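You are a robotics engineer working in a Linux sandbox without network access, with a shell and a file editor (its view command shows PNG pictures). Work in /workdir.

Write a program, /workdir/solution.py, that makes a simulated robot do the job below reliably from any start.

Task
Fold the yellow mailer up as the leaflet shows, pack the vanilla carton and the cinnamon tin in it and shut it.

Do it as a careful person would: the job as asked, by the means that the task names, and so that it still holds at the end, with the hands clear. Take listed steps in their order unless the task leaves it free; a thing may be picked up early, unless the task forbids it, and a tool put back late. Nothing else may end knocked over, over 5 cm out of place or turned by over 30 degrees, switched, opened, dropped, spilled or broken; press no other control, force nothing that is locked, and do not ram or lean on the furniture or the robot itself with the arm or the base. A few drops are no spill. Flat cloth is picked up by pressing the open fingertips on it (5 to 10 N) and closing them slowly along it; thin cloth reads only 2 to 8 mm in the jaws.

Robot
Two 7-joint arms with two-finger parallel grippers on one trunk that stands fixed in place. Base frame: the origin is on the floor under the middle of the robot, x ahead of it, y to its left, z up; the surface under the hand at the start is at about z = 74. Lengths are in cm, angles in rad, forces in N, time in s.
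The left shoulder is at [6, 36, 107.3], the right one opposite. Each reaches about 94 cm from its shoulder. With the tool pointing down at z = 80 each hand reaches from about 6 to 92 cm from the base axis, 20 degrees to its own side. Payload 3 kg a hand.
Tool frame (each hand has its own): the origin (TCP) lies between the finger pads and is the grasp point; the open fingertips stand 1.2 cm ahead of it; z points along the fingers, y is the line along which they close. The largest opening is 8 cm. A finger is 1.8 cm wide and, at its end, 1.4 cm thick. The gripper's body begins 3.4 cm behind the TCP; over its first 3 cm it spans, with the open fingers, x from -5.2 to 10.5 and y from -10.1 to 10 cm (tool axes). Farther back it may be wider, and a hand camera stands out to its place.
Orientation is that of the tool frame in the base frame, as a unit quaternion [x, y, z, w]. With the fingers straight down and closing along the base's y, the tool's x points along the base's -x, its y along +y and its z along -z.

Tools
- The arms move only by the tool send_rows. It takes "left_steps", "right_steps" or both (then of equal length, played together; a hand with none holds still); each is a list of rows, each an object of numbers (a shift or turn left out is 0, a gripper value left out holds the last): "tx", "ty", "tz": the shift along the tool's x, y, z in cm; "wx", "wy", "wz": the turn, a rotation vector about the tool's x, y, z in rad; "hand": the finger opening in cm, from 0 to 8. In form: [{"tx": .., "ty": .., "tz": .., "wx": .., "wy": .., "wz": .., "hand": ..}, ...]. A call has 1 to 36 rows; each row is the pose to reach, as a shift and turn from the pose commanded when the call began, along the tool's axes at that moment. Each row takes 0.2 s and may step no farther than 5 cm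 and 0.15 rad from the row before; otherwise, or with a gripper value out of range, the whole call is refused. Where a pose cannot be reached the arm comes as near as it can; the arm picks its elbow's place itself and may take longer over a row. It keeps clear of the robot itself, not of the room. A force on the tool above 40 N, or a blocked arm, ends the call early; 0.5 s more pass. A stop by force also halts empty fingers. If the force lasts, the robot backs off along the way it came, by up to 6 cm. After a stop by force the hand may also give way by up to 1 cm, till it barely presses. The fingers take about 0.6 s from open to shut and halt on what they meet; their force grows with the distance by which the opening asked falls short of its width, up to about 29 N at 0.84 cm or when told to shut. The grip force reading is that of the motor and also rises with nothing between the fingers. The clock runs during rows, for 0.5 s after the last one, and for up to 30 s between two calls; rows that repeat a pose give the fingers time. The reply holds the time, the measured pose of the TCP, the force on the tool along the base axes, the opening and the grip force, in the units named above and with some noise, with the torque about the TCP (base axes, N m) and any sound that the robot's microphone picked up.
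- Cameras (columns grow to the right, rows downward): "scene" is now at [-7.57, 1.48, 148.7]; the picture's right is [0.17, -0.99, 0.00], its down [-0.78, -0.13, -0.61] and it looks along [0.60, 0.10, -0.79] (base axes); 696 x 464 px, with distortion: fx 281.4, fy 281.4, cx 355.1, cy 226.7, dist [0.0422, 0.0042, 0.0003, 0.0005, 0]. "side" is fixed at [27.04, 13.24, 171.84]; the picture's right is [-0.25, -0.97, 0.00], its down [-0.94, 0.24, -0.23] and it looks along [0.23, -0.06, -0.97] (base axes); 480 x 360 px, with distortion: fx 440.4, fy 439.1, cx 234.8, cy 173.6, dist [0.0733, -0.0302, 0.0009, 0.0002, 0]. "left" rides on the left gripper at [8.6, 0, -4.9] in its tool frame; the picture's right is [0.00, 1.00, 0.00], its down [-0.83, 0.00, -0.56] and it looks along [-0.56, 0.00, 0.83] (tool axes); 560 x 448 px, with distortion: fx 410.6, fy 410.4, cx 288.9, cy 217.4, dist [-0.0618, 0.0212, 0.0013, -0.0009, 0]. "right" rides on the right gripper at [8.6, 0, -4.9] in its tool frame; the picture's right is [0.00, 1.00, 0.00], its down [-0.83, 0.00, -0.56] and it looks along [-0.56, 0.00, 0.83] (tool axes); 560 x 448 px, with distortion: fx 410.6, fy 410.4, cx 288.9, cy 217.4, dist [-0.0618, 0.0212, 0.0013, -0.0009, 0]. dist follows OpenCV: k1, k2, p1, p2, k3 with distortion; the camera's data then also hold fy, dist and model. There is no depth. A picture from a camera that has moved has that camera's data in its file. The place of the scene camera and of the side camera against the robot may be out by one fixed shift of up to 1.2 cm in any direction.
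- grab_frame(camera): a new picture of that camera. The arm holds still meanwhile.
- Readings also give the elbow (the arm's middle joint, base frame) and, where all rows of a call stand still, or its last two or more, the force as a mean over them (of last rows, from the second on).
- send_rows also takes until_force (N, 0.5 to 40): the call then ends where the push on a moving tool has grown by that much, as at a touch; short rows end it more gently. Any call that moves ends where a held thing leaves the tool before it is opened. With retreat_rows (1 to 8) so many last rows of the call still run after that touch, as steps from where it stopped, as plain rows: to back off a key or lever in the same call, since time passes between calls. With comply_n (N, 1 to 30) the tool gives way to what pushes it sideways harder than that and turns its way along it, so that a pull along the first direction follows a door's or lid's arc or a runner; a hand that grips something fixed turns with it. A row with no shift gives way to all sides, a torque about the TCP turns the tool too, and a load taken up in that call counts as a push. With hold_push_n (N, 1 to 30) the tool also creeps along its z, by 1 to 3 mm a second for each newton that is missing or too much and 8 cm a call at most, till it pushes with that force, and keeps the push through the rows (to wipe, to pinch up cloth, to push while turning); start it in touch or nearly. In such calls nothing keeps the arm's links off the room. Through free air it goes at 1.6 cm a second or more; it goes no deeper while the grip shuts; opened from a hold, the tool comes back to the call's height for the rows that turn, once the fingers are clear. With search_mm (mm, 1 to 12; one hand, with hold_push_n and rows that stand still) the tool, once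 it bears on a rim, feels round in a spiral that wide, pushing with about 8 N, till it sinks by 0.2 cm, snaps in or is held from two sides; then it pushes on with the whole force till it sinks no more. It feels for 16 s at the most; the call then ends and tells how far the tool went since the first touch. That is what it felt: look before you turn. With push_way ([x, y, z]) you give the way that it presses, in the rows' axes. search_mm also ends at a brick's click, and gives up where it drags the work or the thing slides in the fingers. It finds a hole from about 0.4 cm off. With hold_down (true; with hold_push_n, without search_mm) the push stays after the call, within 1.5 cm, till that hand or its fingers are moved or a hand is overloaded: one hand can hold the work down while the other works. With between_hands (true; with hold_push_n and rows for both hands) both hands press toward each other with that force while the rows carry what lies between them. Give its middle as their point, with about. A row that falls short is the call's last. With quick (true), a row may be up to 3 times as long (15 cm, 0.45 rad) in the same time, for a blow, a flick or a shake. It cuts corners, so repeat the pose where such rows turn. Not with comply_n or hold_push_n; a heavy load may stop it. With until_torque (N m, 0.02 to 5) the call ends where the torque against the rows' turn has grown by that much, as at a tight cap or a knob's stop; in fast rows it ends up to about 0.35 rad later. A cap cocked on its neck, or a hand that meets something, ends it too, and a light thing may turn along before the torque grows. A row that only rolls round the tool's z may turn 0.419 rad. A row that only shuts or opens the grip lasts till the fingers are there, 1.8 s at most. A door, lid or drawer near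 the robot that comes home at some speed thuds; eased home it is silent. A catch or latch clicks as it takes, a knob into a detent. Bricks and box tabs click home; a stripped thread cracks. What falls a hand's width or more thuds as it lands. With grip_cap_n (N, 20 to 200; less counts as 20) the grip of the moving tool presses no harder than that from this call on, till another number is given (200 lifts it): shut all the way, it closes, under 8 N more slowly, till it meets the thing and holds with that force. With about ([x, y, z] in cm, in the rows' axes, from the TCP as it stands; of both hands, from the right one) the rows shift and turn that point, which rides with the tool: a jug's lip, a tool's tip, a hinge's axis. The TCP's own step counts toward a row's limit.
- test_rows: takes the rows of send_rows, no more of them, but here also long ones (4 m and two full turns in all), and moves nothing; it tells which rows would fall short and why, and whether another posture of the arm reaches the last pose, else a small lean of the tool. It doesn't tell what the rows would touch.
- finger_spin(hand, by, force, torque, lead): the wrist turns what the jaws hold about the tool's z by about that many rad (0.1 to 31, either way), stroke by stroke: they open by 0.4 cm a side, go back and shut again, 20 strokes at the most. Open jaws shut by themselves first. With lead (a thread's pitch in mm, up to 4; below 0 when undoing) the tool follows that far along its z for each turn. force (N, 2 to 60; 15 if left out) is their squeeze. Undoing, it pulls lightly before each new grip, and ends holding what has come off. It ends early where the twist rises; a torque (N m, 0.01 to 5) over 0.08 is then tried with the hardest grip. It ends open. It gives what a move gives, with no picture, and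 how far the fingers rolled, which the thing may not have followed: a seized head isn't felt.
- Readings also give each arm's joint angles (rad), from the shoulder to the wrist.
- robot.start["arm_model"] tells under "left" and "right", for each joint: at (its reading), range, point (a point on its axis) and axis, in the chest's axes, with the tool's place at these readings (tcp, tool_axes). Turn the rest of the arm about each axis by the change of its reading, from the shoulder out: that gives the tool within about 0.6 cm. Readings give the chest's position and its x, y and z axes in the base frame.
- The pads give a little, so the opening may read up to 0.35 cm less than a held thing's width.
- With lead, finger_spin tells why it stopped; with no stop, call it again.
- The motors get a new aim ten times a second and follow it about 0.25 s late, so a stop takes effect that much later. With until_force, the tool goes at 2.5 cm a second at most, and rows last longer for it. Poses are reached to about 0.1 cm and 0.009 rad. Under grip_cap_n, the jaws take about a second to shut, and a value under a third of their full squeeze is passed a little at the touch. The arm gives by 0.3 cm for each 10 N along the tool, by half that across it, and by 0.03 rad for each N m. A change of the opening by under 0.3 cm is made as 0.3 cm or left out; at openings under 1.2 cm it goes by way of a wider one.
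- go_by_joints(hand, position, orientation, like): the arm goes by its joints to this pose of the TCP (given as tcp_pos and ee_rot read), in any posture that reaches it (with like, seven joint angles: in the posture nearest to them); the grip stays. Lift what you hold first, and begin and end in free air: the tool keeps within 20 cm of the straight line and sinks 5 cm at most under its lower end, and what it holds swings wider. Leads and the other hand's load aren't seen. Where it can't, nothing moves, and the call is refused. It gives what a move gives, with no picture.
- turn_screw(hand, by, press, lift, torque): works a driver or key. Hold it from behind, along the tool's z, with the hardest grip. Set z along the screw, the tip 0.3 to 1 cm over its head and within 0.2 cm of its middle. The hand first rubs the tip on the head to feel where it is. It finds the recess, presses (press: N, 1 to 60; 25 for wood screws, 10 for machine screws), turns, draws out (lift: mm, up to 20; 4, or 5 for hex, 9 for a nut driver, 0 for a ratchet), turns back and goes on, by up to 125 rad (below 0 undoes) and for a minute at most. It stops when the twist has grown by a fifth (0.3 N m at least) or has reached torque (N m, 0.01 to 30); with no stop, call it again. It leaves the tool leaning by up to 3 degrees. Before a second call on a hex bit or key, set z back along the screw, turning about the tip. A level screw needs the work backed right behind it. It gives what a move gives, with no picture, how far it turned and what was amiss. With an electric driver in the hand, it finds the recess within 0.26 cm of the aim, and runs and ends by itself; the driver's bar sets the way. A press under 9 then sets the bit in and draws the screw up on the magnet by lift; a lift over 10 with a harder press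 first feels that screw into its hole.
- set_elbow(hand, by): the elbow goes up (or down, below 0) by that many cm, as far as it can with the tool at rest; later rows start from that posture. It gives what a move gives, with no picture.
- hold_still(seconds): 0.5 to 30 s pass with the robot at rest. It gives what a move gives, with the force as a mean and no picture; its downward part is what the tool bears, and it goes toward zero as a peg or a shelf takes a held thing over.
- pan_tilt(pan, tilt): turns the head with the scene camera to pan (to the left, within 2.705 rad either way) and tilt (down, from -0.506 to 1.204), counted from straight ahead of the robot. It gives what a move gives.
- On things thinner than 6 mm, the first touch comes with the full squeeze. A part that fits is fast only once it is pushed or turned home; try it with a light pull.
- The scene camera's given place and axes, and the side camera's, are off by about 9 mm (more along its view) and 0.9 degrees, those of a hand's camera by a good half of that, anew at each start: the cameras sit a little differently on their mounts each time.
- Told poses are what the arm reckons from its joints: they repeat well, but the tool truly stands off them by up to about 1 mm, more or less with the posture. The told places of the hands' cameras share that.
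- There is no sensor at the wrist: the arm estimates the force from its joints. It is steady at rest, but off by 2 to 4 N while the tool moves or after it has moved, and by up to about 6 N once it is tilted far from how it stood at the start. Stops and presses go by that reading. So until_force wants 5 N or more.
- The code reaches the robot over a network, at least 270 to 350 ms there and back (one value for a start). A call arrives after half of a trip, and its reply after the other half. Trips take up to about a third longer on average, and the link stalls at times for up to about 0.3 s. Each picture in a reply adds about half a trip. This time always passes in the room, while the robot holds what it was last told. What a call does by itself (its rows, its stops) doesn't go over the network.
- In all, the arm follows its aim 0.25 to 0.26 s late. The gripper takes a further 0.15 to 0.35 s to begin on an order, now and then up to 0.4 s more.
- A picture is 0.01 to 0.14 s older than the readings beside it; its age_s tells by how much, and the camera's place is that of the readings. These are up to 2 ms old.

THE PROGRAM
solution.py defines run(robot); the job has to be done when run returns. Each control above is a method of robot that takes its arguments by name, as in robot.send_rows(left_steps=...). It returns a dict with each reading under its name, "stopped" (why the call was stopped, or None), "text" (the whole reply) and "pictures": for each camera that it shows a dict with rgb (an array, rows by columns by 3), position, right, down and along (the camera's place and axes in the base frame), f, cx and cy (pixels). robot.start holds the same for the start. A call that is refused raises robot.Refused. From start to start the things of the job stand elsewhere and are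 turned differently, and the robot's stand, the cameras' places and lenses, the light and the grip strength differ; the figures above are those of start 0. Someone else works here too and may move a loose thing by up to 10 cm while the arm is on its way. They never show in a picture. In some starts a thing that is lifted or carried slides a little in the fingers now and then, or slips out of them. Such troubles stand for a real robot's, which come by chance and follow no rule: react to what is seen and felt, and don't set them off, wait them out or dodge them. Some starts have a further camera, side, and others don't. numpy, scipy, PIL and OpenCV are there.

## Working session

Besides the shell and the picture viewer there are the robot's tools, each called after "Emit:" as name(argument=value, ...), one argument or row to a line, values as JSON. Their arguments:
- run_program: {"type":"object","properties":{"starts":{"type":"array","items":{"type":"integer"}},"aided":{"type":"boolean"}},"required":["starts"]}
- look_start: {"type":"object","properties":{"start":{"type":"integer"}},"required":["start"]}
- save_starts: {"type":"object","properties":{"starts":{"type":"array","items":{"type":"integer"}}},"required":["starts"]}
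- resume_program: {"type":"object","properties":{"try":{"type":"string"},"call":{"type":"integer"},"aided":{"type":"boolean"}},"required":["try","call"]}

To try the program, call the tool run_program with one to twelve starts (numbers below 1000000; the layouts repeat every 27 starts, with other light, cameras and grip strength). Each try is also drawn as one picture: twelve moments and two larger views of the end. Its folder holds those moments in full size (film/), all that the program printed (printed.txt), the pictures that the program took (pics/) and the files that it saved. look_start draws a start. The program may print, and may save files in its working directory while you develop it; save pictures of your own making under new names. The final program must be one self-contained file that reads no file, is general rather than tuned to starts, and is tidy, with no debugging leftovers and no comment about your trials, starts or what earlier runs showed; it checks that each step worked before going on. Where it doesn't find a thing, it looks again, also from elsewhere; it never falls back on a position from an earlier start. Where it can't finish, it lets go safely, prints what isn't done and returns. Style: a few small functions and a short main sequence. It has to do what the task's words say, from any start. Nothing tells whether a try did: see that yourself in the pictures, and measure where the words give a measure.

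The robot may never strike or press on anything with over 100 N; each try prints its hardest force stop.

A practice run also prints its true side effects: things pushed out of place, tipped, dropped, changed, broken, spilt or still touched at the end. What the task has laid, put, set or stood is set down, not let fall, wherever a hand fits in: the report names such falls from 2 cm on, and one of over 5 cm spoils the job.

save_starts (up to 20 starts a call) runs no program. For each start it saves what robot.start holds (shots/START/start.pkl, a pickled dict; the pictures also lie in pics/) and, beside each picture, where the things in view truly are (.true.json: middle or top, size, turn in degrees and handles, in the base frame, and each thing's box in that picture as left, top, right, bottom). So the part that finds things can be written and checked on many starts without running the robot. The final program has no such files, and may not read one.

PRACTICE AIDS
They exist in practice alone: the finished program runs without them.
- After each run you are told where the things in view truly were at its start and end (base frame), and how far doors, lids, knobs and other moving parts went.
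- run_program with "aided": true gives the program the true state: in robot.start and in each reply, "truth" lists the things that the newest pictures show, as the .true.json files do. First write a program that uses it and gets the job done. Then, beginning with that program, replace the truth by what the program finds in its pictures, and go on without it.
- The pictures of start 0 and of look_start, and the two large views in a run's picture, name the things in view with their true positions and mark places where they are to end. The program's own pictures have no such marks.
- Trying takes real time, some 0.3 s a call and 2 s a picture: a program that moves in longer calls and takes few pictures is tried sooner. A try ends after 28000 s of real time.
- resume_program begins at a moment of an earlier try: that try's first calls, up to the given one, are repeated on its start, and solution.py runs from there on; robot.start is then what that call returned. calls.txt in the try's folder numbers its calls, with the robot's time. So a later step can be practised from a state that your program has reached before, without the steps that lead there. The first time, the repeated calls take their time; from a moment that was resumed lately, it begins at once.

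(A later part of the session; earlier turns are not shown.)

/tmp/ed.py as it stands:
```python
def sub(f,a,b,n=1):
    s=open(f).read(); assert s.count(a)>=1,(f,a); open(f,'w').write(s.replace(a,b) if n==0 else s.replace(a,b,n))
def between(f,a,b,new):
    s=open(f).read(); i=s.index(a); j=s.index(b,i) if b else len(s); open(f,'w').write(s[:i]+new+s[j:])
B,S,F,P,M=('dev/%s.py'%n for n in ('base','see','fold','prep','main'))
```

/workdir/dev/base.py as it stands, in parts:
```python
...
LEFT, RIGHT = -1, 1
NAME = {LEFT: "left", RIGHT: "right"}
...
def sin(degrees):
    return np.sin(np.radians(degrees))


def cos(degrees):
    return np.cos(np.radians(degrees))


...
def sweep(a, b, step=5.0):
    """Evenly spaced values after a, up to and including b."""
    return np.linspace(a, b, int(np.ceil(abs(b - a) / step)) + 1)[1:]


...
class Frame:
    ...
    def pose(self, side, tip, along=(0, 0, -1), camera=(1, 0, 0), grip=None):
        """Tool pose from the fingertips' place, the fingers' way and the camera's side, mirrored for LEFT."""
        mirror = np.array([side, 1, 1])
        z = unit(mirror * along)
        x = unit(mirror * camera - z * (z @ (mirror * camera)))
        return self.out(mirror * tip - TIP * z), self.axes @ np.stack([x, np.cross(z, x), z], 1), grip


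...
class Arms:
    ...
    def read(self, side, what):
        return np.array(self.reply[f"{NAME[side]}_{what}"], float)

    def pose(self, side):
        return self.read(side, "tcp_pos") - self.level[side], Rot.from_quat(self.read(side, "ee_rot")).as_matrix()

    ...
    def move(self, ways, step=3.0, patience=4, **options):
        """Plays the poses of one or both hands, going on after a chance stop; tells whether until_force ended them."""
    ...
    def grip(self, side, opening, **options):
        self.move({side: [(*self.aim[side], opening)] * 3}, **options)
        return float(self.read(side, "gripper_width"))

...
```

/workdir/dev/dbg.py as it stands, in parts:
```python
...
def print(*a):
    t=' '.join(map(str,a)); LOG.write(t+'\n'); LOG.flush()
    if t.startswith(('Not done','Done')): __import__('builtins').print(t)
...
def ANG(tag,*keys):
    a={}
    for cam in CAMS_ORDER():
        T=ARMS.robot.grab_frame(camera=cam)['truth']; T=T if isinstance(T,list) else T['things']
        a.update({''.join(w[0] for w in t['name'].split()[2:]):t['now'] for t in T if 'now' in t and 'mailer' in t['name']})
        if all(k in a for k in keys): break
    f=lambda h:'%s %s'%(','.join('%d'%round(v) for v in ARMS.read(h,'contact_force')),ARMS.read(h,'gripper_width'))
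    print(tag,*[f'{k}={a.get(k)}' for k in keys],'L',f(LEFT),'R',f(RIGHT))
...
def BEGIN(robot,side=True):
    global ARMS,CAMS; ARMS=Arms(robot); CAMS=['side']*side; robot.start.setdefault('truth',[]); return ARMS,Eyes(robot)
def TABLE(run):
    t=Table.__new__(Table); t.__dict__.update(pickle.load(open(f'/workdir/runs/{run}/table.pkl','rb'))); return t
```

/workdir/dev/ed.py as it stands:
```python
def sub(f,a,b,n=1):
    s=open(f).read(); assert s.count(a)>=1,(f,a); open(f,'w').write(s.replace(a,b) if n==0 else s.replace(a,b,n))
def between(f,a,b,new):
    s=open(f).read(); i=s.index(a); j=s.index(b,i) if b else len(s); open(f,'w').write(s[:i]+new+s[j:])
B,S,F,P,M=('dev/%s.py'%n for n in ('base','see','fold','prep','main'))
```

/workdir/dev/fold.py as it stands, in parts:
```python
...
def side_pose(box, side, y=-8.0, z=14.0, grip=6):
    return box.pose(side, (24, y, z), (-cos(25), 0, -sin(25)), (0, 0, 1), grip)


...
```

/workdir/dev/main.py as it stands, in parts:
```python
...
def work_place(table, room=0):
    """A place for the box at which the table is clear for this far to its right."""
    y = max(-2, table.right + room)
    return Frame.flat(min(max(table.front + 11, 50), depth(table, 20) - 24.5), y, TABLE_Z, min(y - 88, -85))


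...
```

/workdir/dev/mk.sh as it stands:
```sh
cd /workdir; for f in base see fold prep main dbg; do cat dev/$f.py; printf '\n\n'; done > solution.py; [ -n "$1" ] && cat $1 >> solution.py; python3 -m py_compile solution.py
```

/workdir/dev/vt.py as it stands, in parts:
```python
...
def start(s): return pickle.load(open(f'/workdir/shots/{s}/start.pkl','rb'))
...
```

View /tmp/a.png

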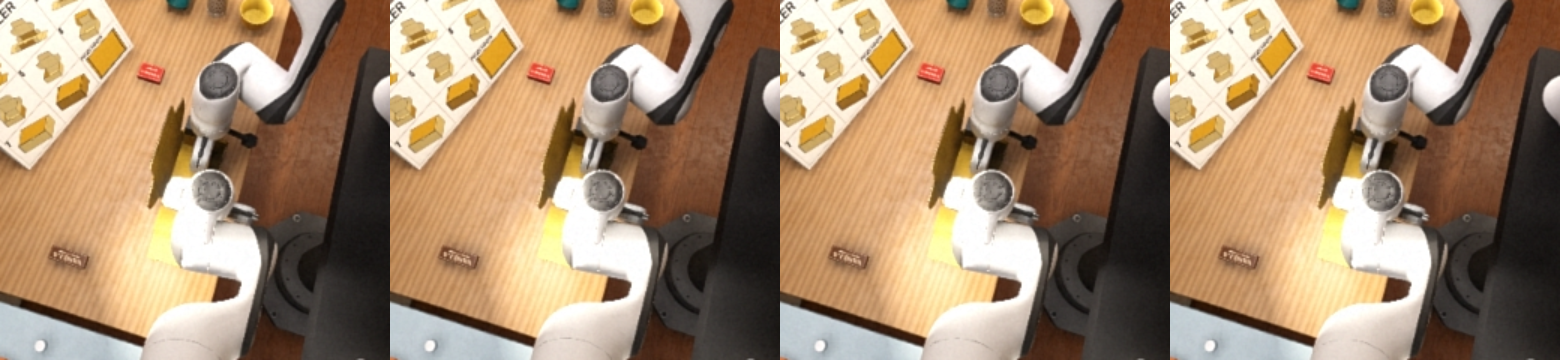

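```bash
cd /workdir && sed -n '246,251p' runs/058_start100/calls.txt | tr '\n' ';'; cat > dev/x1.py <<'EOF'
def run(robot):
    arms,eyes=BEGIN(robot)
    if robot.start['t']>480: R='058_start100'; table=TABLE(R); box=work_place(table,0); side=LEFT
    else: R='052_start55'; table=TABLE(R); box=work_place(table,43); side=RIGHT
    def clamp(x, z, tilt, opening, y=-0.6):
        middle = (x - opening / 2 * cos(tilt), y, z + opening / 2 * sin(tilt))
        return box.pose(side, middle, (-sin(tilt), 0, -cos(tilt)), (0, -1, 0), opening)
    if side==RIGHT:
        arms.level={LEFT:np.array([0,0,.08]),RIGHT:np.array([0,0,-.04])}; arms.aim[side]=clamp(19,5.5,50,0)[:2]; K=('row','rwt','riw')
    else:
        arms.level={s:np.array([0,0,.02]) for s in NAME}; arms.aim[side]=side_pose(box, side, -1, 16, 0)[:2]; K=('low','lwt','liw')
        arms.move({side: [clamp(28, 14, 50, 0), clamp(24, 6, 50, 0), clamp(19, 5.5, 50, 0)]})
    def A(t): ANG(t,*K); print('      grip',arms.read(side,'gripper_force'))
    arms.move({side: [clamp(14.5, 5.0, 52, 6), clamp(9.2, 5.0, 52, 6)]}, step=1)
    arms.move({side: [clamp(9.1, 4.8, t, np.interp(t, (20, 52), (4.5, 6))) for t in sweep(52, 20)]})
    arms.move({side: [clamp(9.1, 2.6, 0, 4.3)]}, step=1)
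    arms.move({side: [clamp(9.35, 2.9, -10, 4.3)] + [clamp(9.35, 2.7, -10, w) for w in sweep(4.3, 1.8, 0.3)] + [clamp(9.2, 2.6, -5, 1.5), clamp(9.2, 2.1, 0, 1.5)]}); A('170')
    def jaws(z,w=None): return clamp(9.2,z,0,1.5)[:2]+(w,)
    for w in (1.0,0.9,0.8):
        arms.grip(side,w); A('closed %s'%w)
        arms.move({side: [jaws(1.0)] * 2}, step=0.15); A('pressed')
        if arms.clicks>=2: break
        arms.grip(side,1.6); arms.move({side: [jaws(0.95)] * 2}, step=0.15); A('loose+pressed')
        if arms.clicks>=2: break
        arms.move({side: [jaws(2.1)]}, step=0.5)
    __import__('builtins').print(open('log.txt').read().replace('\n      ',' '))
EOF
sh dev/mk.sh dev/x1.py
```

```text
246 514.4 s send_rows;247 514.7 s grab_frame;248 517.5 s send_rows;249 521.8 s send_rows;250 525.2 s send_rows;251 527.4 s send_rows;
```

Emit:
resume_program(
  try="058_start100",
  call=248,
  aided=true,
)

```text
start 100: the program ran to its end; ended at 552 s after 20 calls; force stops 1, the hardest at 58 N; side effects: gift mailer front is still touched; gift mailer left side is still touched; gift mailer left inner is still touched; gift mailer left roll is still touched; picture: runs/063_start100/film.png
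truly, at the start (base frame, cm): yellow mailer middle [62.2, -15.2, 74.1], turned 50.0 degrees; vanilla carton middle [53.7, 27.9, 74.8], turned -57.0 degrees; yellow mailer inside top [61.9, -14.9, 74.3], turned 50.0 degrees; cinnamon tin middle [57.1, -39.6, 74.8], turned 59.0 degrees; yellow mailer left inner wall middle [50.4, -29.2, 74.1], turned to 0.0 degrees (shut 90.0, open 0.0); yellow mailer left wall top middle [52.5, -26.7, 74.1], turned to 0.0 degrees (shut 90.0, open 0.0); shredding drum middle [57.5, -49.5, 79.5], turned -90.0 degrees; yellow dish middle [47.0, -49.0, 76.1], turned -90.0 degrees; yellow mailer left outer wall middle [54.6, -24.2, 74.1], turned to -0.0 degrees (shut 90.0, open 0.0); yellow mailer left front ear middle [61.5, -28.8, 74.1], turned to -0.0 degrees (shut 90.0, open 0.0); yellow mailer left back ear middle [48.9, -18.2, 74.1], turned to 0.0 degrees (shut 90.0, open 0.0); yellow mailer tuck flap middle [43.5, 0.5, 74.1], turned to -0.0 degrees (shut 90.0, open 0.0); grater housing middle [67.5, -49.0, 79.0], turned -90.0 degrees; yellow mailer left lid wing middle [43.1, -12.1, 74.1], turned to 0.0 degrees (shut 90.0, open 0.0); yellow mailer lid middle [49.5, -4.5, 74.1], turned to -0.0 degrees (shut 90.0, open 0.0); grater column middle [48.5, -61.0, 77.7], turned -90.0 degrees
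truly, at the end (base frame, cm): yellow mailer middle [49.9, -1.8, 74.2], turned -90.0 degrees; vanilla carton middle [71.7, 24.9, 74.8], turned -1.0 degrees; yellow mailer inside top [50.3, -1.8, 74.3], turned -90.0 degrees; cinnamon tin middle [68.4, -25.0, 74.8], turned -2.0 degrees; yellow mailer left outer wall middle [49.9, 7.0, 77.1], turned to 90.4 degrees (shut 90.0, open 0.0); yellow mailer left front ear middle [46.9, 6.7, 77.0], turned to 90.0 degrees (shut 90.0, open 0.0); yellow mailer left back ear middle [53.0, 6.7, 77.0], turned to 90.0 degrees (shut 90.0, open 0.0); yellow mailer right front ear middle [46.9, -10.3, 77.0], turned to 89.5 degrees (shut 90.0, open 0.0); yellow mailer right inner wall middle [50.0, -9.9, 77.1], turned to 87.5 degrees (shut 90.0, open 0.0); yellow mailer right wall top middle [50.0, -10.3, 80.0], turned to 91.8 degrees (shut 90.0, open 0.0); yellow mailer right outer wall middle [50.0, -10.6, 77.1], turned to 89.5 degrees (shut 90.0, open 0.0); yellow mailer front wall middle [44.5, -1.8, 77.1], turned to 90.1 degrees (shut 90.0, open 0.0); yellow mailer right back ear middle [53.1, -10.3, 77.0], turned to 89.5 degrees (shut 90.0, open 0.0); yellow mailer back wall middle [55.4, -1.8, 77.1], turned to 88.1 degrees (shut 90.0, open 0.0); yellow mailer left lid wing middle [55.7, 8.1, 85.3], turned to 0.6 degrees (shut 90.0, open 0.0); yellow mailer right lid wing middle [55.7, -11.6, 85.3], turned to 1.3 degrees (shut 90.0, open 0.0)
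truly, parts that move: yellow mailer left inner wall turns from 90 (shut) to 0 (open) degrees: 0 at the start, 0 to 110 on the way, 100.6 at the end; yellow mailer left wall top turns from 90 (shut) to 0 (open) degrees: 0 at the start, 0 to 99.4 on the way, 79.8 at the end; yellow mailer left outer wall turns from 90 (shut) to 0 (open) degrees: -0 at the start, -2.8 to 90.4 on the way, 90.4 at the end; yellow mailer left front ear turns from 90 (shut) to 0 (open) degrees: -0 at the start, -1.4 to 164.3 on the way, 90 at the end; yellow mailer left back ear turns from 90 (shut) to 0 (open) degrees: 0 at the start, -0.2 to 158.6 on the way, 90 at the end; yellow mailer tuck flap turns from 90 (shut) to 0 (open) degrees: -0 at the start, -0 to -0 on the way, 0 at the end; yellow mailer left lid wing turns from 90 (shut) to 0 (open) degrees: 0 at the start, 0 to 0.7 on the way, 0.6 at the end; yellow mailer lid turns from 90 (shut) to 0 (open) degrees: -0 at the start, -0.3 to 0.6 on the way, -0.3 at the end
170 low=90.0 lwt=75.2 liw=94.3 L 1,1,9 1.65 R -2,-4,3 0.3 grip 4.8
closed 1.0 low=90.4 lwt=71.2 liw=100.9 L 0,6,8 1.4 R -2,-4,4 0.3 grip 14.2
pressed low=90.4 lwt=71.0 liw=101.4 L -3,10,24 1.45 R -2,-4,4 0.3 grip 14.7
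  ! 539.9  ['stopped in row 3 (left hand): the force on the tool passed its limit at 58 N (the readings are from after the stop); the commanded pose is now the mea']
loose+pressed low=88.9 lwt=87.3 liw=77.5 L 0,-2,13 2.17 R -1,2,-1 0.3 grip 23.3
  ! 544.8  ['stopped in row 3 (left hand): the held thing left the tool; the commanded pose is now the measured one']
closed 0.9 low=90.4 lwt=68.6 liw=110.0 L 3,5,2 1.0 R -3,-6,-1 0.3 grip 11.1
  ~ 551.5 heard: click, click
pressed low=90.4 lwt=79.8 liw=100.6 L -2,9,22 0.95 R -3,-6,-3 0.3 grip 24.4
```

```bash
cd /workdir && python3 - <<'EOF'
exec(open('dev/ed.py').read())
between('dev/x1.py',"    arms.move({side: [clamp(9.35, 2.9","    __import__","""    arms.move({side: [clamp(9.35, 2.9, -10, 4.3)] + [clamp(9.35, 2.7, -10, w) for w in sweep(4.3, 1.9, 0.3)] + [clamp(9.4, 2.4, 0, 1.9)]}); A('170')
    def jaws(z,w=None): return clamp(9.2,z,0,1.5)[:2]+(w,)
    for w in (0.95,0.9,0.8):
        arms.move({side: [jaws(3.3,w)]*2}, step=0.1); A('closed %s'%w)
        if arms.read(side,'gripper_width')<1.15:
            arms.move({side: [jaws(1.0)] * 2}, step=0.15); A('pressed')
            if arms.clicks>=2: break
            arms.grip(side,1.4); arms.move({side: [jaws(0.95)] * 2}, step=0.15); A('loose+pressed')
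            if arms.clicks>=2: break
        arms.move({side: [jaws(2.4)]}, step=0.5); arms.grip(side,1.7)
""")
EOF
sh dev/mk.sh dev/x1.py
```

```text
(no output)
```

Emit:
resume_program(
  try="058_start100",
  call=248,
  aided=true,
)

```text
start 100: the program ran to its end; ended at 564 s after 24 calls; force stops 0; side effects: gift mailer front is still touched; gift mailer left side is still touched; gift mailer left inner is still touched; gift mailer left roll is still touched; picture: runs/064_start100/film.png
truly, at the start (base frame, cm): yellow mailer middle [62.2, -15.2, 74.1], turned 50.0 degrees; vanilla carton middle [53.7, 27.9, 74.8], turned -57.0 degrees; yellow mailer inside top [61.9, -14.9, 74.3], turned 50.0 degrees; cinnamon tin middle [57.1, -39.6, 74.8], turned 59.0 degrees; yellow mailer left inner wall middle [50.4, -29.2, 74.1], turned to 0.0 degrees (shut 90.0, open 0.0); yellow mailer left wall top middle [52.5, -26.7, 74.1], turned to 0.0 degrees (shut 90.0, open 0.0); shredding drum middle [57.5, -49.5, 79.5], turned -90.0 degrees; yellow dish middle [47.0, -49.0, 76.1], turned -90.0 degrees; yellow mailer left outer wall middle [54.6, -24.2, 74.1], turned to -0.0 degrees (shut 90.0, open 0.0); yellow mailer left front ear middle [61.5, -28.8, 74.1], turned to -0.0 degrees (shut 90.0, open 0.0); yellow mailer left back ear middle [48.9, -18.2, 74.1], turned to 0.0 degrees (shut 90.0, open 0.0); yellow mailer tuck flap middle [43.5, 0.5, 74.1], turned to -0.0 degrees (shut 90.0, open 0.0); grater housing middle [67.5, -49.0, 79.0], turned -90.0 degrees; yellow mailer left lid wing middle [43.1, -12.1, 74.1], turned to 0.0 degrees (shut 90.0, open 0.0); yellow mailer lid middle [49.5, -4.5, 74.1], turned to -0.0 degrees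 (shut 90.0, open 0.0); grater column middle [48.5, -61.0, 77.7], turned -90.0 degrees
truly, at the end (base frame, cm): yellow mailer middle [50.1, -1.8, 74.2], turned -90.0 degrees; vanilla carton middle [71.7, 24.9, 74.8], turned -1.0 degrees; yellow mailer inside top [50.5, -1.8, 74.3], turned -90.0 degrees; cinnamon tin middle [68.4, -25.0, 74.8], turned -2.0 degrees; yellow mailer left outer wall middle [50.1, 7.0, 77.1], turned to 90.4 degrees (shut 90.0, open 0.0); yellow mailer left inner wall middle [50.1, 6.3, 77.3], turned to 100.2 degrees (shut 90.0, open 0.0); yellow mailer left wall top middle [50.1, 6.6, 80.1], turned to 80.2 degrees (shut 90.0, open 0.0); yellow mailer right front ear middle [47.0, -10.3, 77.0], turned to 89.5 degrees (shut 90.0, open 0.0); yellow mailer right inner wall middle [50.1, -10.0, 77.1], turned to 87.5 degrees (shut 90.0, open 0.0); yellow mailer right outer wall middle [50.1, -10.7, 77.1], turned to 89.5 degrees (shut 90.0, open 0.0); yellow mailer front wall middle [44.7, -1.8, 77.1], turned to 89.9 degrees (shut 90.0, open 0.0); yellow mailer right back ear middle [53.1, -10.3, 77.0], turned to 89.5 degrees (shut 90.0, open 0.0); yellow mailer back wall middle [55.5, -1.8, 77.1], turned to 88.8 degrees (shut 90.0, open 0.0); yellow mailer left lid wing middle [55.7, 8.0, 85.3], turned to 0.6 degrees (shut 90.0, open 0.0); yellow mailer right lid wing middle [55.6, -11.7, 85.3], turned to 1.3 degrees (shut 90.0, open 0.0); yellow mailer lid middle [55.7, -1.8, 85.3], turned to -0.2 degrees (shut 90.0, open 0.0)
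truly, parts that move: yellow mailer left inner wall turns from 90 (shut) to 0 (open) degrees: 0 at the start, 0 to 108.5 on the way, 100.2 at the end; yellow mailer left wall top turns from 90 (shut) to 0 (open) degrees: 0 at the start, 0 to 99.3 on the way, 80.2 at the end; yellow mailer left outer wall turns from 90 (shut) to 0 (open) degrees: -0 at the start, -0 to 90.5 on the way, 90.4 at the end; yellow mailer left front ear turns from 90 (shut) to 0 (open) degrees: -0 at the start, -0 to 90.2 on the way, 90 at the end; yellow mailer left back ear turns from 90 (shut) to 0 (open) degrees: 0 at the start, 0 to 90.2 on the way, 90 at the end; yellow mailer tuck flap turns from 90 (shut) to 0 (open) degrees: -0 at the start, -0 to -0 on the way, -0 at the end; yellow mailer left lid wing turns from 90 (shut) to 0 (open) degrees: 0 at the start, 0 to 0.7 on the way, 0.6 at the end; yellow mailer lid turns from 90 (shut) to 0 (open) degrees: -0 at the start, -0.3 to -0 on the way, -0.2 at the end
  ! 532.6  ['stopped in row 12 (left hand): the held thing left the tool; the commanded pose is now the measured one']
170 low=89.8 lwt=78.4 liw=89.4 L 0,1,4 1.75 R 0,-3,0 0.3 grip 2.3
closed 0.95 low=90.4 lwt=68.7 liw=106.9 L 2,4,-3 1.15 R -2,-5,1 0.3 grip 10.8
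closed 0.9 low=90.4 lwt=68.7 liw=108.5 L 1,6,-2 1.07 R -1,-7,2 0.3 grip 6.6
pressed low=90.4 lwt=68.8 liw=108.5 L -3,8,21 1.12 R 0,-5,-2 0.3 grip 8.9
loose+pressed low=90.5 lwt=69.5 liw=107.8 L -4,6,19 1.43 R 0,-5,-2 0.3 grip 0.0
closed 0.8 low=89.9 lwt=72.3 liw=107.8 L 2,7,-4 0.97 R -2,-8,3 0.3 grip 10.9
  ~ 563.3 heard: click, click
pressed low=90.4 lwt=80.2 liw=100.2 L -1,8,17 0.95 R -1,-7,0 0.3 grip 10.0
```

Emit:
resume_program(
  try="052_start55",
  call=167,
  aided=true,
)

```text
start 55: the program ran to its end; ended at 398 s after 19 calls; force stops 0; side effects: gift mailer front is still touched; gift mailer right side is still touched; gift mailer right inner is still touched; gift mailer left back ear is still touched; gift mailer right roll is still touched; picture: runs/065_start55/film.png
truly, at the start (base frame, cm): yellow mailer middle [51.3, -7.3, 74.1], turned -63.0 degrees; vanilla carton middle [53.4, 16.3, 74.8], turned -77.0 degrees; yellow mailer inside top [51.7, -7.2, 74.3], turned -63.0 degrees; cinnamon tin middle [65.2, -36.1, 74.8], turned -43.0 degrees; yellow mailer right inner wall middle [59.6, -23.7, 74.1], turned to 0.0 degrees (shut 90.0, open 0.0); yellow mailer right wall top middle [58.1, -20.8, 74.1], turned to 0.0 degrees (shut 90.0, open 0.0); yellow mailer left lid wing middle [61.7, 8.9, 74.1], turned to 0.0 degrees (shut 90.0, open 0.0); yellow mailer right outer wall middle [56.7, -17.9, 74.1], turned to -0.0 degrees (shut 90.0, open 0.0); yellow mailer right front ear middle [48.9, -20.7, 74.1], turned to -0.0 degrees (shut 90.0, open 0.0); yellow mailer tuck flap middle [73.1, 3.6, 74.1], turned to -0.0 degrees (shut 90.0, open 0.0); yellow mailer lid middle [66.1, 0.1, 74.1], turned to -0.0 degrees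 (shut 90.0, open 0.0); yellow mailer left back ear middle [53.8, 6.1, 74.1], turned to 0.0 degrees (shut 90.0, open 0.0); yellow mailer right back ear middle [63.6, -13.3, 74.1], turned to 0.0 degrees (shut 90.0, open 0.0); yellow mailer back wall middle [58.8, -3.6, 74.1], turned to -0.0 degrees (shut 90.0, open 0.0); yellow mailer right lid wing middle [70.6, -8.7, 74.1], turned to 0.0 degrees (shut 90.0, open 0.0); yellow mailer left outer wall middle [46.0, 3.2, 74.1], turned to -0.0 degrees (shut 90.0, open 0.0)
truly, at the end (base frame, cm): yellow mailer middle [50.3, -1.9, 74.1], turned -90.0 degrees; vanilla carton middle [66.8, 21.6, 74.8], turned -1.0 degrees; yellow mailer inside top [50.7, -1.9, 74.3], turned -90.0 degrees; cinnamon tin middle [66.7, -25.5, 74.8], turned -1.0 degrees; yellow mailer right outer wall middle [50.3, -10.7, 77.1], turned to 89.7 degrees (shut 90.0, open 0.0); yellow mailer right inner wall middle [50.3, -10.1, 77.3], turned to 98.9 degrees (shut 90.0, open 0.0); yellow mailer right front ear middle [47.3, -10.4, 76.9], turned to 89.5 degrees (shut 90.0, open 0.0); yellow mailer right wall top middle [50.3, -10.4, 80.1], turned to 81.5 degrees (shut 90.0, open 0.0); yellow mailer left front ear middle [44.8, 9.0, 77.0], turned to -1.4 degrees (shut 90.0, open 0.0); yellow mailer left outer wall middle [50.2, 9.9, 74.2], turned to 0.9 degrees (shut 90.0, open 0.0); yellow mailer front wall middle [44.9, -1.9, 77.1], turned to 90.6 degrees (shut 90.0, open 0.0); yellow mailer left wall top middle [50.2, 13.2, 74.2], turned to 0.1 degrees (shut 90.0, open 0.0); yellow mailer back wall middle [55.8, -1.8, 77.1], turned to 87.6 degrees (shut 90.0, open 0.0); yellow mailer right lid wing middle [56.0, -11.7, 85.3], turned to 1.4 degrees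 (shut 90.0, open 0.0); yellow mailer left inner wall middle [50.2, 16.5, 74.3], turned to 0.0 degrees (shut 90.0, open 0.0); yellow mailer lid middle [56.0, -1.8, 85.3], turned to 1.0 degrees (shut 90.0, open 0.0)
truly, parts that move: yellow mailer right inner wall turns from 90 (shut) to 0 (open) degrees: 0 at the start, 0 to 110.2 on the way, 98.9 at the end; yellow mailer right wall top turns from 90 (shut) to 0 (open) degrees: 0 at the start, 0 to 98.8 on the way, 81.5 at the end; yellow mailer left lid wing turns from 90 (shut) to 0 (open) degrees: 0 at the start, 0 to 0 on the way, 0 at the end; yellow mailer right outer wall turns from 90 (shut) to 0 (open) degrees: -0 at the start, -0 to 90.4 on the way, 89.7 at the end; yellow mailer right front ear turns from 90 (shut) to 0 (open) degrees: -0 at the start, -0 to 90 on the way, 89.5 at the end; yellow mailer tuck flap turns from 90 (shut) to 0 (open) degrees: -0 at the start, -0 to -0 on the way, -0 at the end; yellow mailer lid turns from 90 (shut) to 0 (open) degrees: -0 at the start, -0 to 1.1 on the way, 1 at the end; yellow mailer left back ear turns from 90 (shut) to 0 (open) degrees: 0 at the start, 0 to 81.9 on the way, 80.2 at the end
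  ! 372.3  ['stopped in row 12 (right hand): the held thing left the tool; the commanded pose is now the measured one']
170 row=89.3 rwt=73.5 riw=98.7 L 1,-1,2 0.29 R 1,2,-1 1.92 grip 1.1
closed 0.95 row=89.8 rwt=69.4 riw=108.8 L 0,-2,4 0.29 R 1,2,-5 1.06 grip 6.5
pressed row=89.9 rwt=69.6 riw=108.9 L 0,-2,1 0.29 R -3,0,19 1.04 grip 5.0
loose+pressed row=89.8 rwt=70.1 riw=108.3 L -1,0,0 0.29 R -2,1,19 1.42 grip 0.0
closed 0.9 row=90.0 rwt=69.9 riw=110.2 L 0,-1,4 0.29 R 1,2,-4 0.99 grip 4.9
  ~ 397.1 heard: click, click
pressed row=89.7 rwt=81.4 riw=99.0 L 3,-2,0 0.29 R -2,0,17 0.94 grip 4.1
```

```bash
cd /workdir; ls; wc -l dev/base.py dev/see.py dev/fold.py dev/prep.py dev/main.py dev/dbg.py; cat dev/mk.sh; cat dev/ed.py; cat dev/lg.sh; cat dev/base.py
```

```text
__pycache__
dev
ls_truth.py
pics
runs
shots
solution.py
start0
v
  194 dev/base.py
  279 dev/see.py
  268 dev/fold.py
  264 dev/prep.py
  152 dev/main.py
   39 dev/dbg.py
 1196 total
cd /workdir; for f in base see fold prep main dbg; do cat dev/$f.py; printf '\n\n'; done > solution.py; [ -n "$1" ] && cat $1 >> solution.py; python3 -m py_compile solution.py
def sub(f,a,b,n=1):
    s=open(f).read(); assert s.count(a)>=1,(f,a); open(f,'w').write(s.replace(a,b) if n==0 else s.replace(a,b,n))
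def between(f,a,b,new):
    s=open(f).read(); i=s.index(a); j=s.index(b,i) if b else len(s); open(f,'w').write(s[:i]+new+s[j:])
B,S,F,P,M=('dev/%s.py'%n for n in ('base','see','fold','prep','main'))
sed -E 's/; the commanded.*//; s/stopped in //; s/\(the readings.*//; s/ [0-9.]+ -?[0-9.]+ 7[0-9.]+ y-?[0-9]+ t0//' | cut -c1-${1:-130}
import re
from collections import namedtuple
from itertools import product, takewhile

import cv2
import numpy as np
from scipy.ndimage import minimum_filter1d
from scipy.optimize import least_squares
from scipy.spatial.transform import Rotation as Rot

LEFT, RIGHT = -1, 1
NAME = {LEFT: "left", RIGHT: "right"}
TIP = 1.2
REST_POSTURE = [-1.42, 0.7, 1.48, 2.15, -0.8, 1.08, 0.47]
EDGE_POSTURE = [-0.9, 1.05, 1.85, 2.4, -1.05, 1.28, 0.05]


def sin(degrees):
    return np.sin(np.radians(degrees))


def cos(degrees):
    return np.cos(np.radians(degrees))


def unit(v):
    return np.asarray(v, float) / np.linalg.norm(v)


def turn(axis, degrees):
    return Rot.from_rotvec(unit(axis) * np.radians(degrees)).as_matrix()


def sweep(a, b, step=5.0):
    """Evenly spaced values after a, up to and including b."""
    return np.linspace(a, b, int(np.ceil(abs(b - a) / step)) + 1)[1:]


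def wrap(degrees):
    return (degrees + 180) % 360 - 180


class GiveUp(Exception):
    """The job cannot go on."""


def require(condition, what):
    if not condition:
        raise GiveUp(what)


class Frame:
    """A place and a set of axes in the base frame."""

    def __init__(self, origin, axes):
        self.origin, self.axes = np.asarray(origin, float), axes

    @classmethod
    def flat(cls, x, y, z, yaw):
        return cls((x, y, z), turn((0, 0, 1), yaw))

    @property
    def yaw(self):
        return np.degrees(np.arctan2(self.axes[1, 0], self.axes[0, 0]))

    def out(self, points):
        return np.asarray(points, float) @ self.axes.T + self.origin

    def into(self, points):
        return (np.asarray(points, float) - self.origin) @ self.axes

    def near(self, other, distance, degrees):
        return np.linalg.norm(self.origin - other.origin) < distance and abs(wrap(self.yaw - other.yaw)) < degrees

    def shifted(self, shift):
        return Frame(self.out(shift), self.axes)

    def turned(self, point, axis, degrees):
        spin = turn(axis, degrees)
        return Frame(self.out(point - spin @ point), self.axes @ spin)

    def pose(self, side, tip, along=(0, 0, -1), camera=(1, 0, 0), grip=None):
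        """Tool pose from the fingertips' place, the fingers' way and the camera's side, mirrored for LEFT."""
        mirror = np.array([side, 1, 1])
        z = unit(mirror * along)
        x = unit(mirror * camera - z * (z @ (mirror * camera)))
        return self.out(mirror * tip - TIP * z), self.axes @ np.stack([x, np.cross(z, x), z], 1), grip


def rest_pose(side, camera=(0, -1, 0)):
    return Frame.flat(0, 0, 0, -90).pose(side, (40, 60, 96), camera=camera)


class Arms:
    """Moves the hands through lists of poses and keeps track of what they were last told."""

    def __init__(self, robot):
        self.robot, self.reply, self.clicks = robot, robot.start, 0
        self.level = {side: np.zeros(3) for side in NAME}
        self.aim = {side: self.pose(side) for side in NAME}

    def read(self, side, what):
        return np.array(self.reply[f"{NAME[side]}_{what}"], float)

    def pose(self, side):
        return self.read(side, "tcp_pos") - self.level[side], Rot.from_quat(self.read(side, "ee_rot")).as_matrix()

    def _dense(self, side, poses, step):
        (p0, r0), rows = self.aim[side], []
        for p, r, grip in poses:
            spin = Rot.from_matrix(r0.T @ r).as_rotvec()
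            n = int(max(1, np.ceil(max(np.linalg.norm(p - p0) / step, np.linalg.norm(spin) / 0.14) - 1e-6)))
            rows += [(p0 + (p - p0) * i / n, r0 @ Rot.from_rotvec(spin * i / n).as_matrix(), grip)
                     for i in range(1, n + 1)]
            p0, r0 = p, r
        return rows

    def _row(self, side, p, r, grip):
        p0, r0 = self.aim[side]
        values = [*(r0.T @ (p - p0)), *Rot.from_matrix(r0.T @ r).as_rotvec()]
        row = dict(zip(("tx", "ty", "tz", "wx", "wy", "wz"), map(float, values)))
        return row if grip is None else dict(row, hand=float(grip))

    def _send(self, ways, options):
        steps = {NAME[side] + "_steps": [self._row(side, *row) for row in rows] for side, rows in ways.items()}
        self.reply = self.robot.send_rows(**steps, **options)
        self.clicks += self.reply["text"].count("click")
        if self.reply["stopped"] or "out of reach" in self.reply["text"]: print('  !', self.reply['t'], [self.reply[h + '_joint angles'] for h in NAME.values()] if 'body' in self.reply['text'] else '', [l[:150] for l in self.reply['text'].split('\n') if 'stopped' in l or 'reach' in l])  # DEV
        [print('  ~', self.reply['t'], l[:150]) for l in self.reply['text'].split('\n') if re.search('click|sound|thud|crack|heard', l)]  # DEV
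        if self.reply["stopped"] or "out of reach" in self.reply["text"]:
            self.aim = {side: self.pose(side) for side in NAME}
        else:
            self.aim.update({side: rows[-1][:2] for side, rows in ways.items()})
        return re.search(r"stopped in row (\d+)(.*)", self.reply["text"])

    def move(self, ways, step=3.0, patience=4, **options):
        """Plays the poses of one or both hands, going on after a chance stop; tells whether until_force ended them."""
        ways = {side: self._dense(side, poses, step) for side, poses in ways.items()}
        count = max(map(len, ways.values()))
        ways = {side: rows + rows[-1:] * (count - len(rows)) for side, rows in ways.items()}
        for first in range(0, count, 36):
            idle = {side: [(*self.aim[side], None)] for side in NAME if side not in ways}
            stop = self._send({side: rows[first:first + 36] for side, rows in ways.items()}, options)
            if stop and "as was asked" in stop[2]:
                return True
            if stop:
                harmless = "left the tool" in stop[2]
                patience -= 1 if harmless else 3
                require(patience >= 0, "a hand is blocked")
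                rest = {side: rows[first + max(int(stop[1]) - 2, 0):] for side, rows in ways.items()}
                return self.move(rest | idle, 4.9 if harmless else 1.0, patience, **options)
        return False

    def shift(self, side, by, step=3.0, **options):
        p, r = self.aim[side]
        return self.move({side: [(p + by, r, None)]}, step, **options)

    def grip(self, side, opening, **options):
        self.move({side: [(*self.aim[side], opening)] * 3}, **options)
        return float(self.read(side, "gripper_width"))

    def pinches(self, side):
        """Whether the jaws are shut on one layer of card."""
        return 0.15 < self.read(side, "gripper_width") < 0.42

    def touch(self, side, height):
        """Presses the fingertips lightly on a surface of known height below them, to learn the arm's error in z."""
        p, r = self.aim[side]
        self.move({side: [(np.r_[p[:2], height + TIP + 0.3], r, 0)]}, step=4)
        self.shift(side, (0, 0, -0.52), step=0.06)
        error = self.pose(side)[0][2] - TIP - height
        print('touch', side, round(error, 2))  # DEV
        if abs(error) < 0.16:
            self.level[side] += (0, 0, error)
            self.aim[side] = self.aim[side][0] - (0, 0, error), r
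        self.move({side: [(p, r, None)]}, step=4)

    def swing(self, side, pose, posture):
        """Goes through free air to a pose, with the arm as near to this posture as it can be."""
        for _ in range(5):
            try:
                self.reply = self.robot.go_by_joints(
                    hand=NAME[side], position=(pose[0] + self.level[side]).tolist(),
                    orientation=Rot.from_matrix(pose[1]).as_quat().tolist(), like=posture)
                self.aim[side] = pose[:2]
                return
            except self.robot.Refused:
                self.shift(side, (0, 0, 3))
        raise GiveUp(f"the {NAME[side]} arm finds no way to its posture")

    def rest(self, *sides):
        self.move({side: [rest_pose(side)] for side in sides}, step=4.5)
        for side in sides:
            self.swing(side, rest_pose(side), REST_POSTURE)
```

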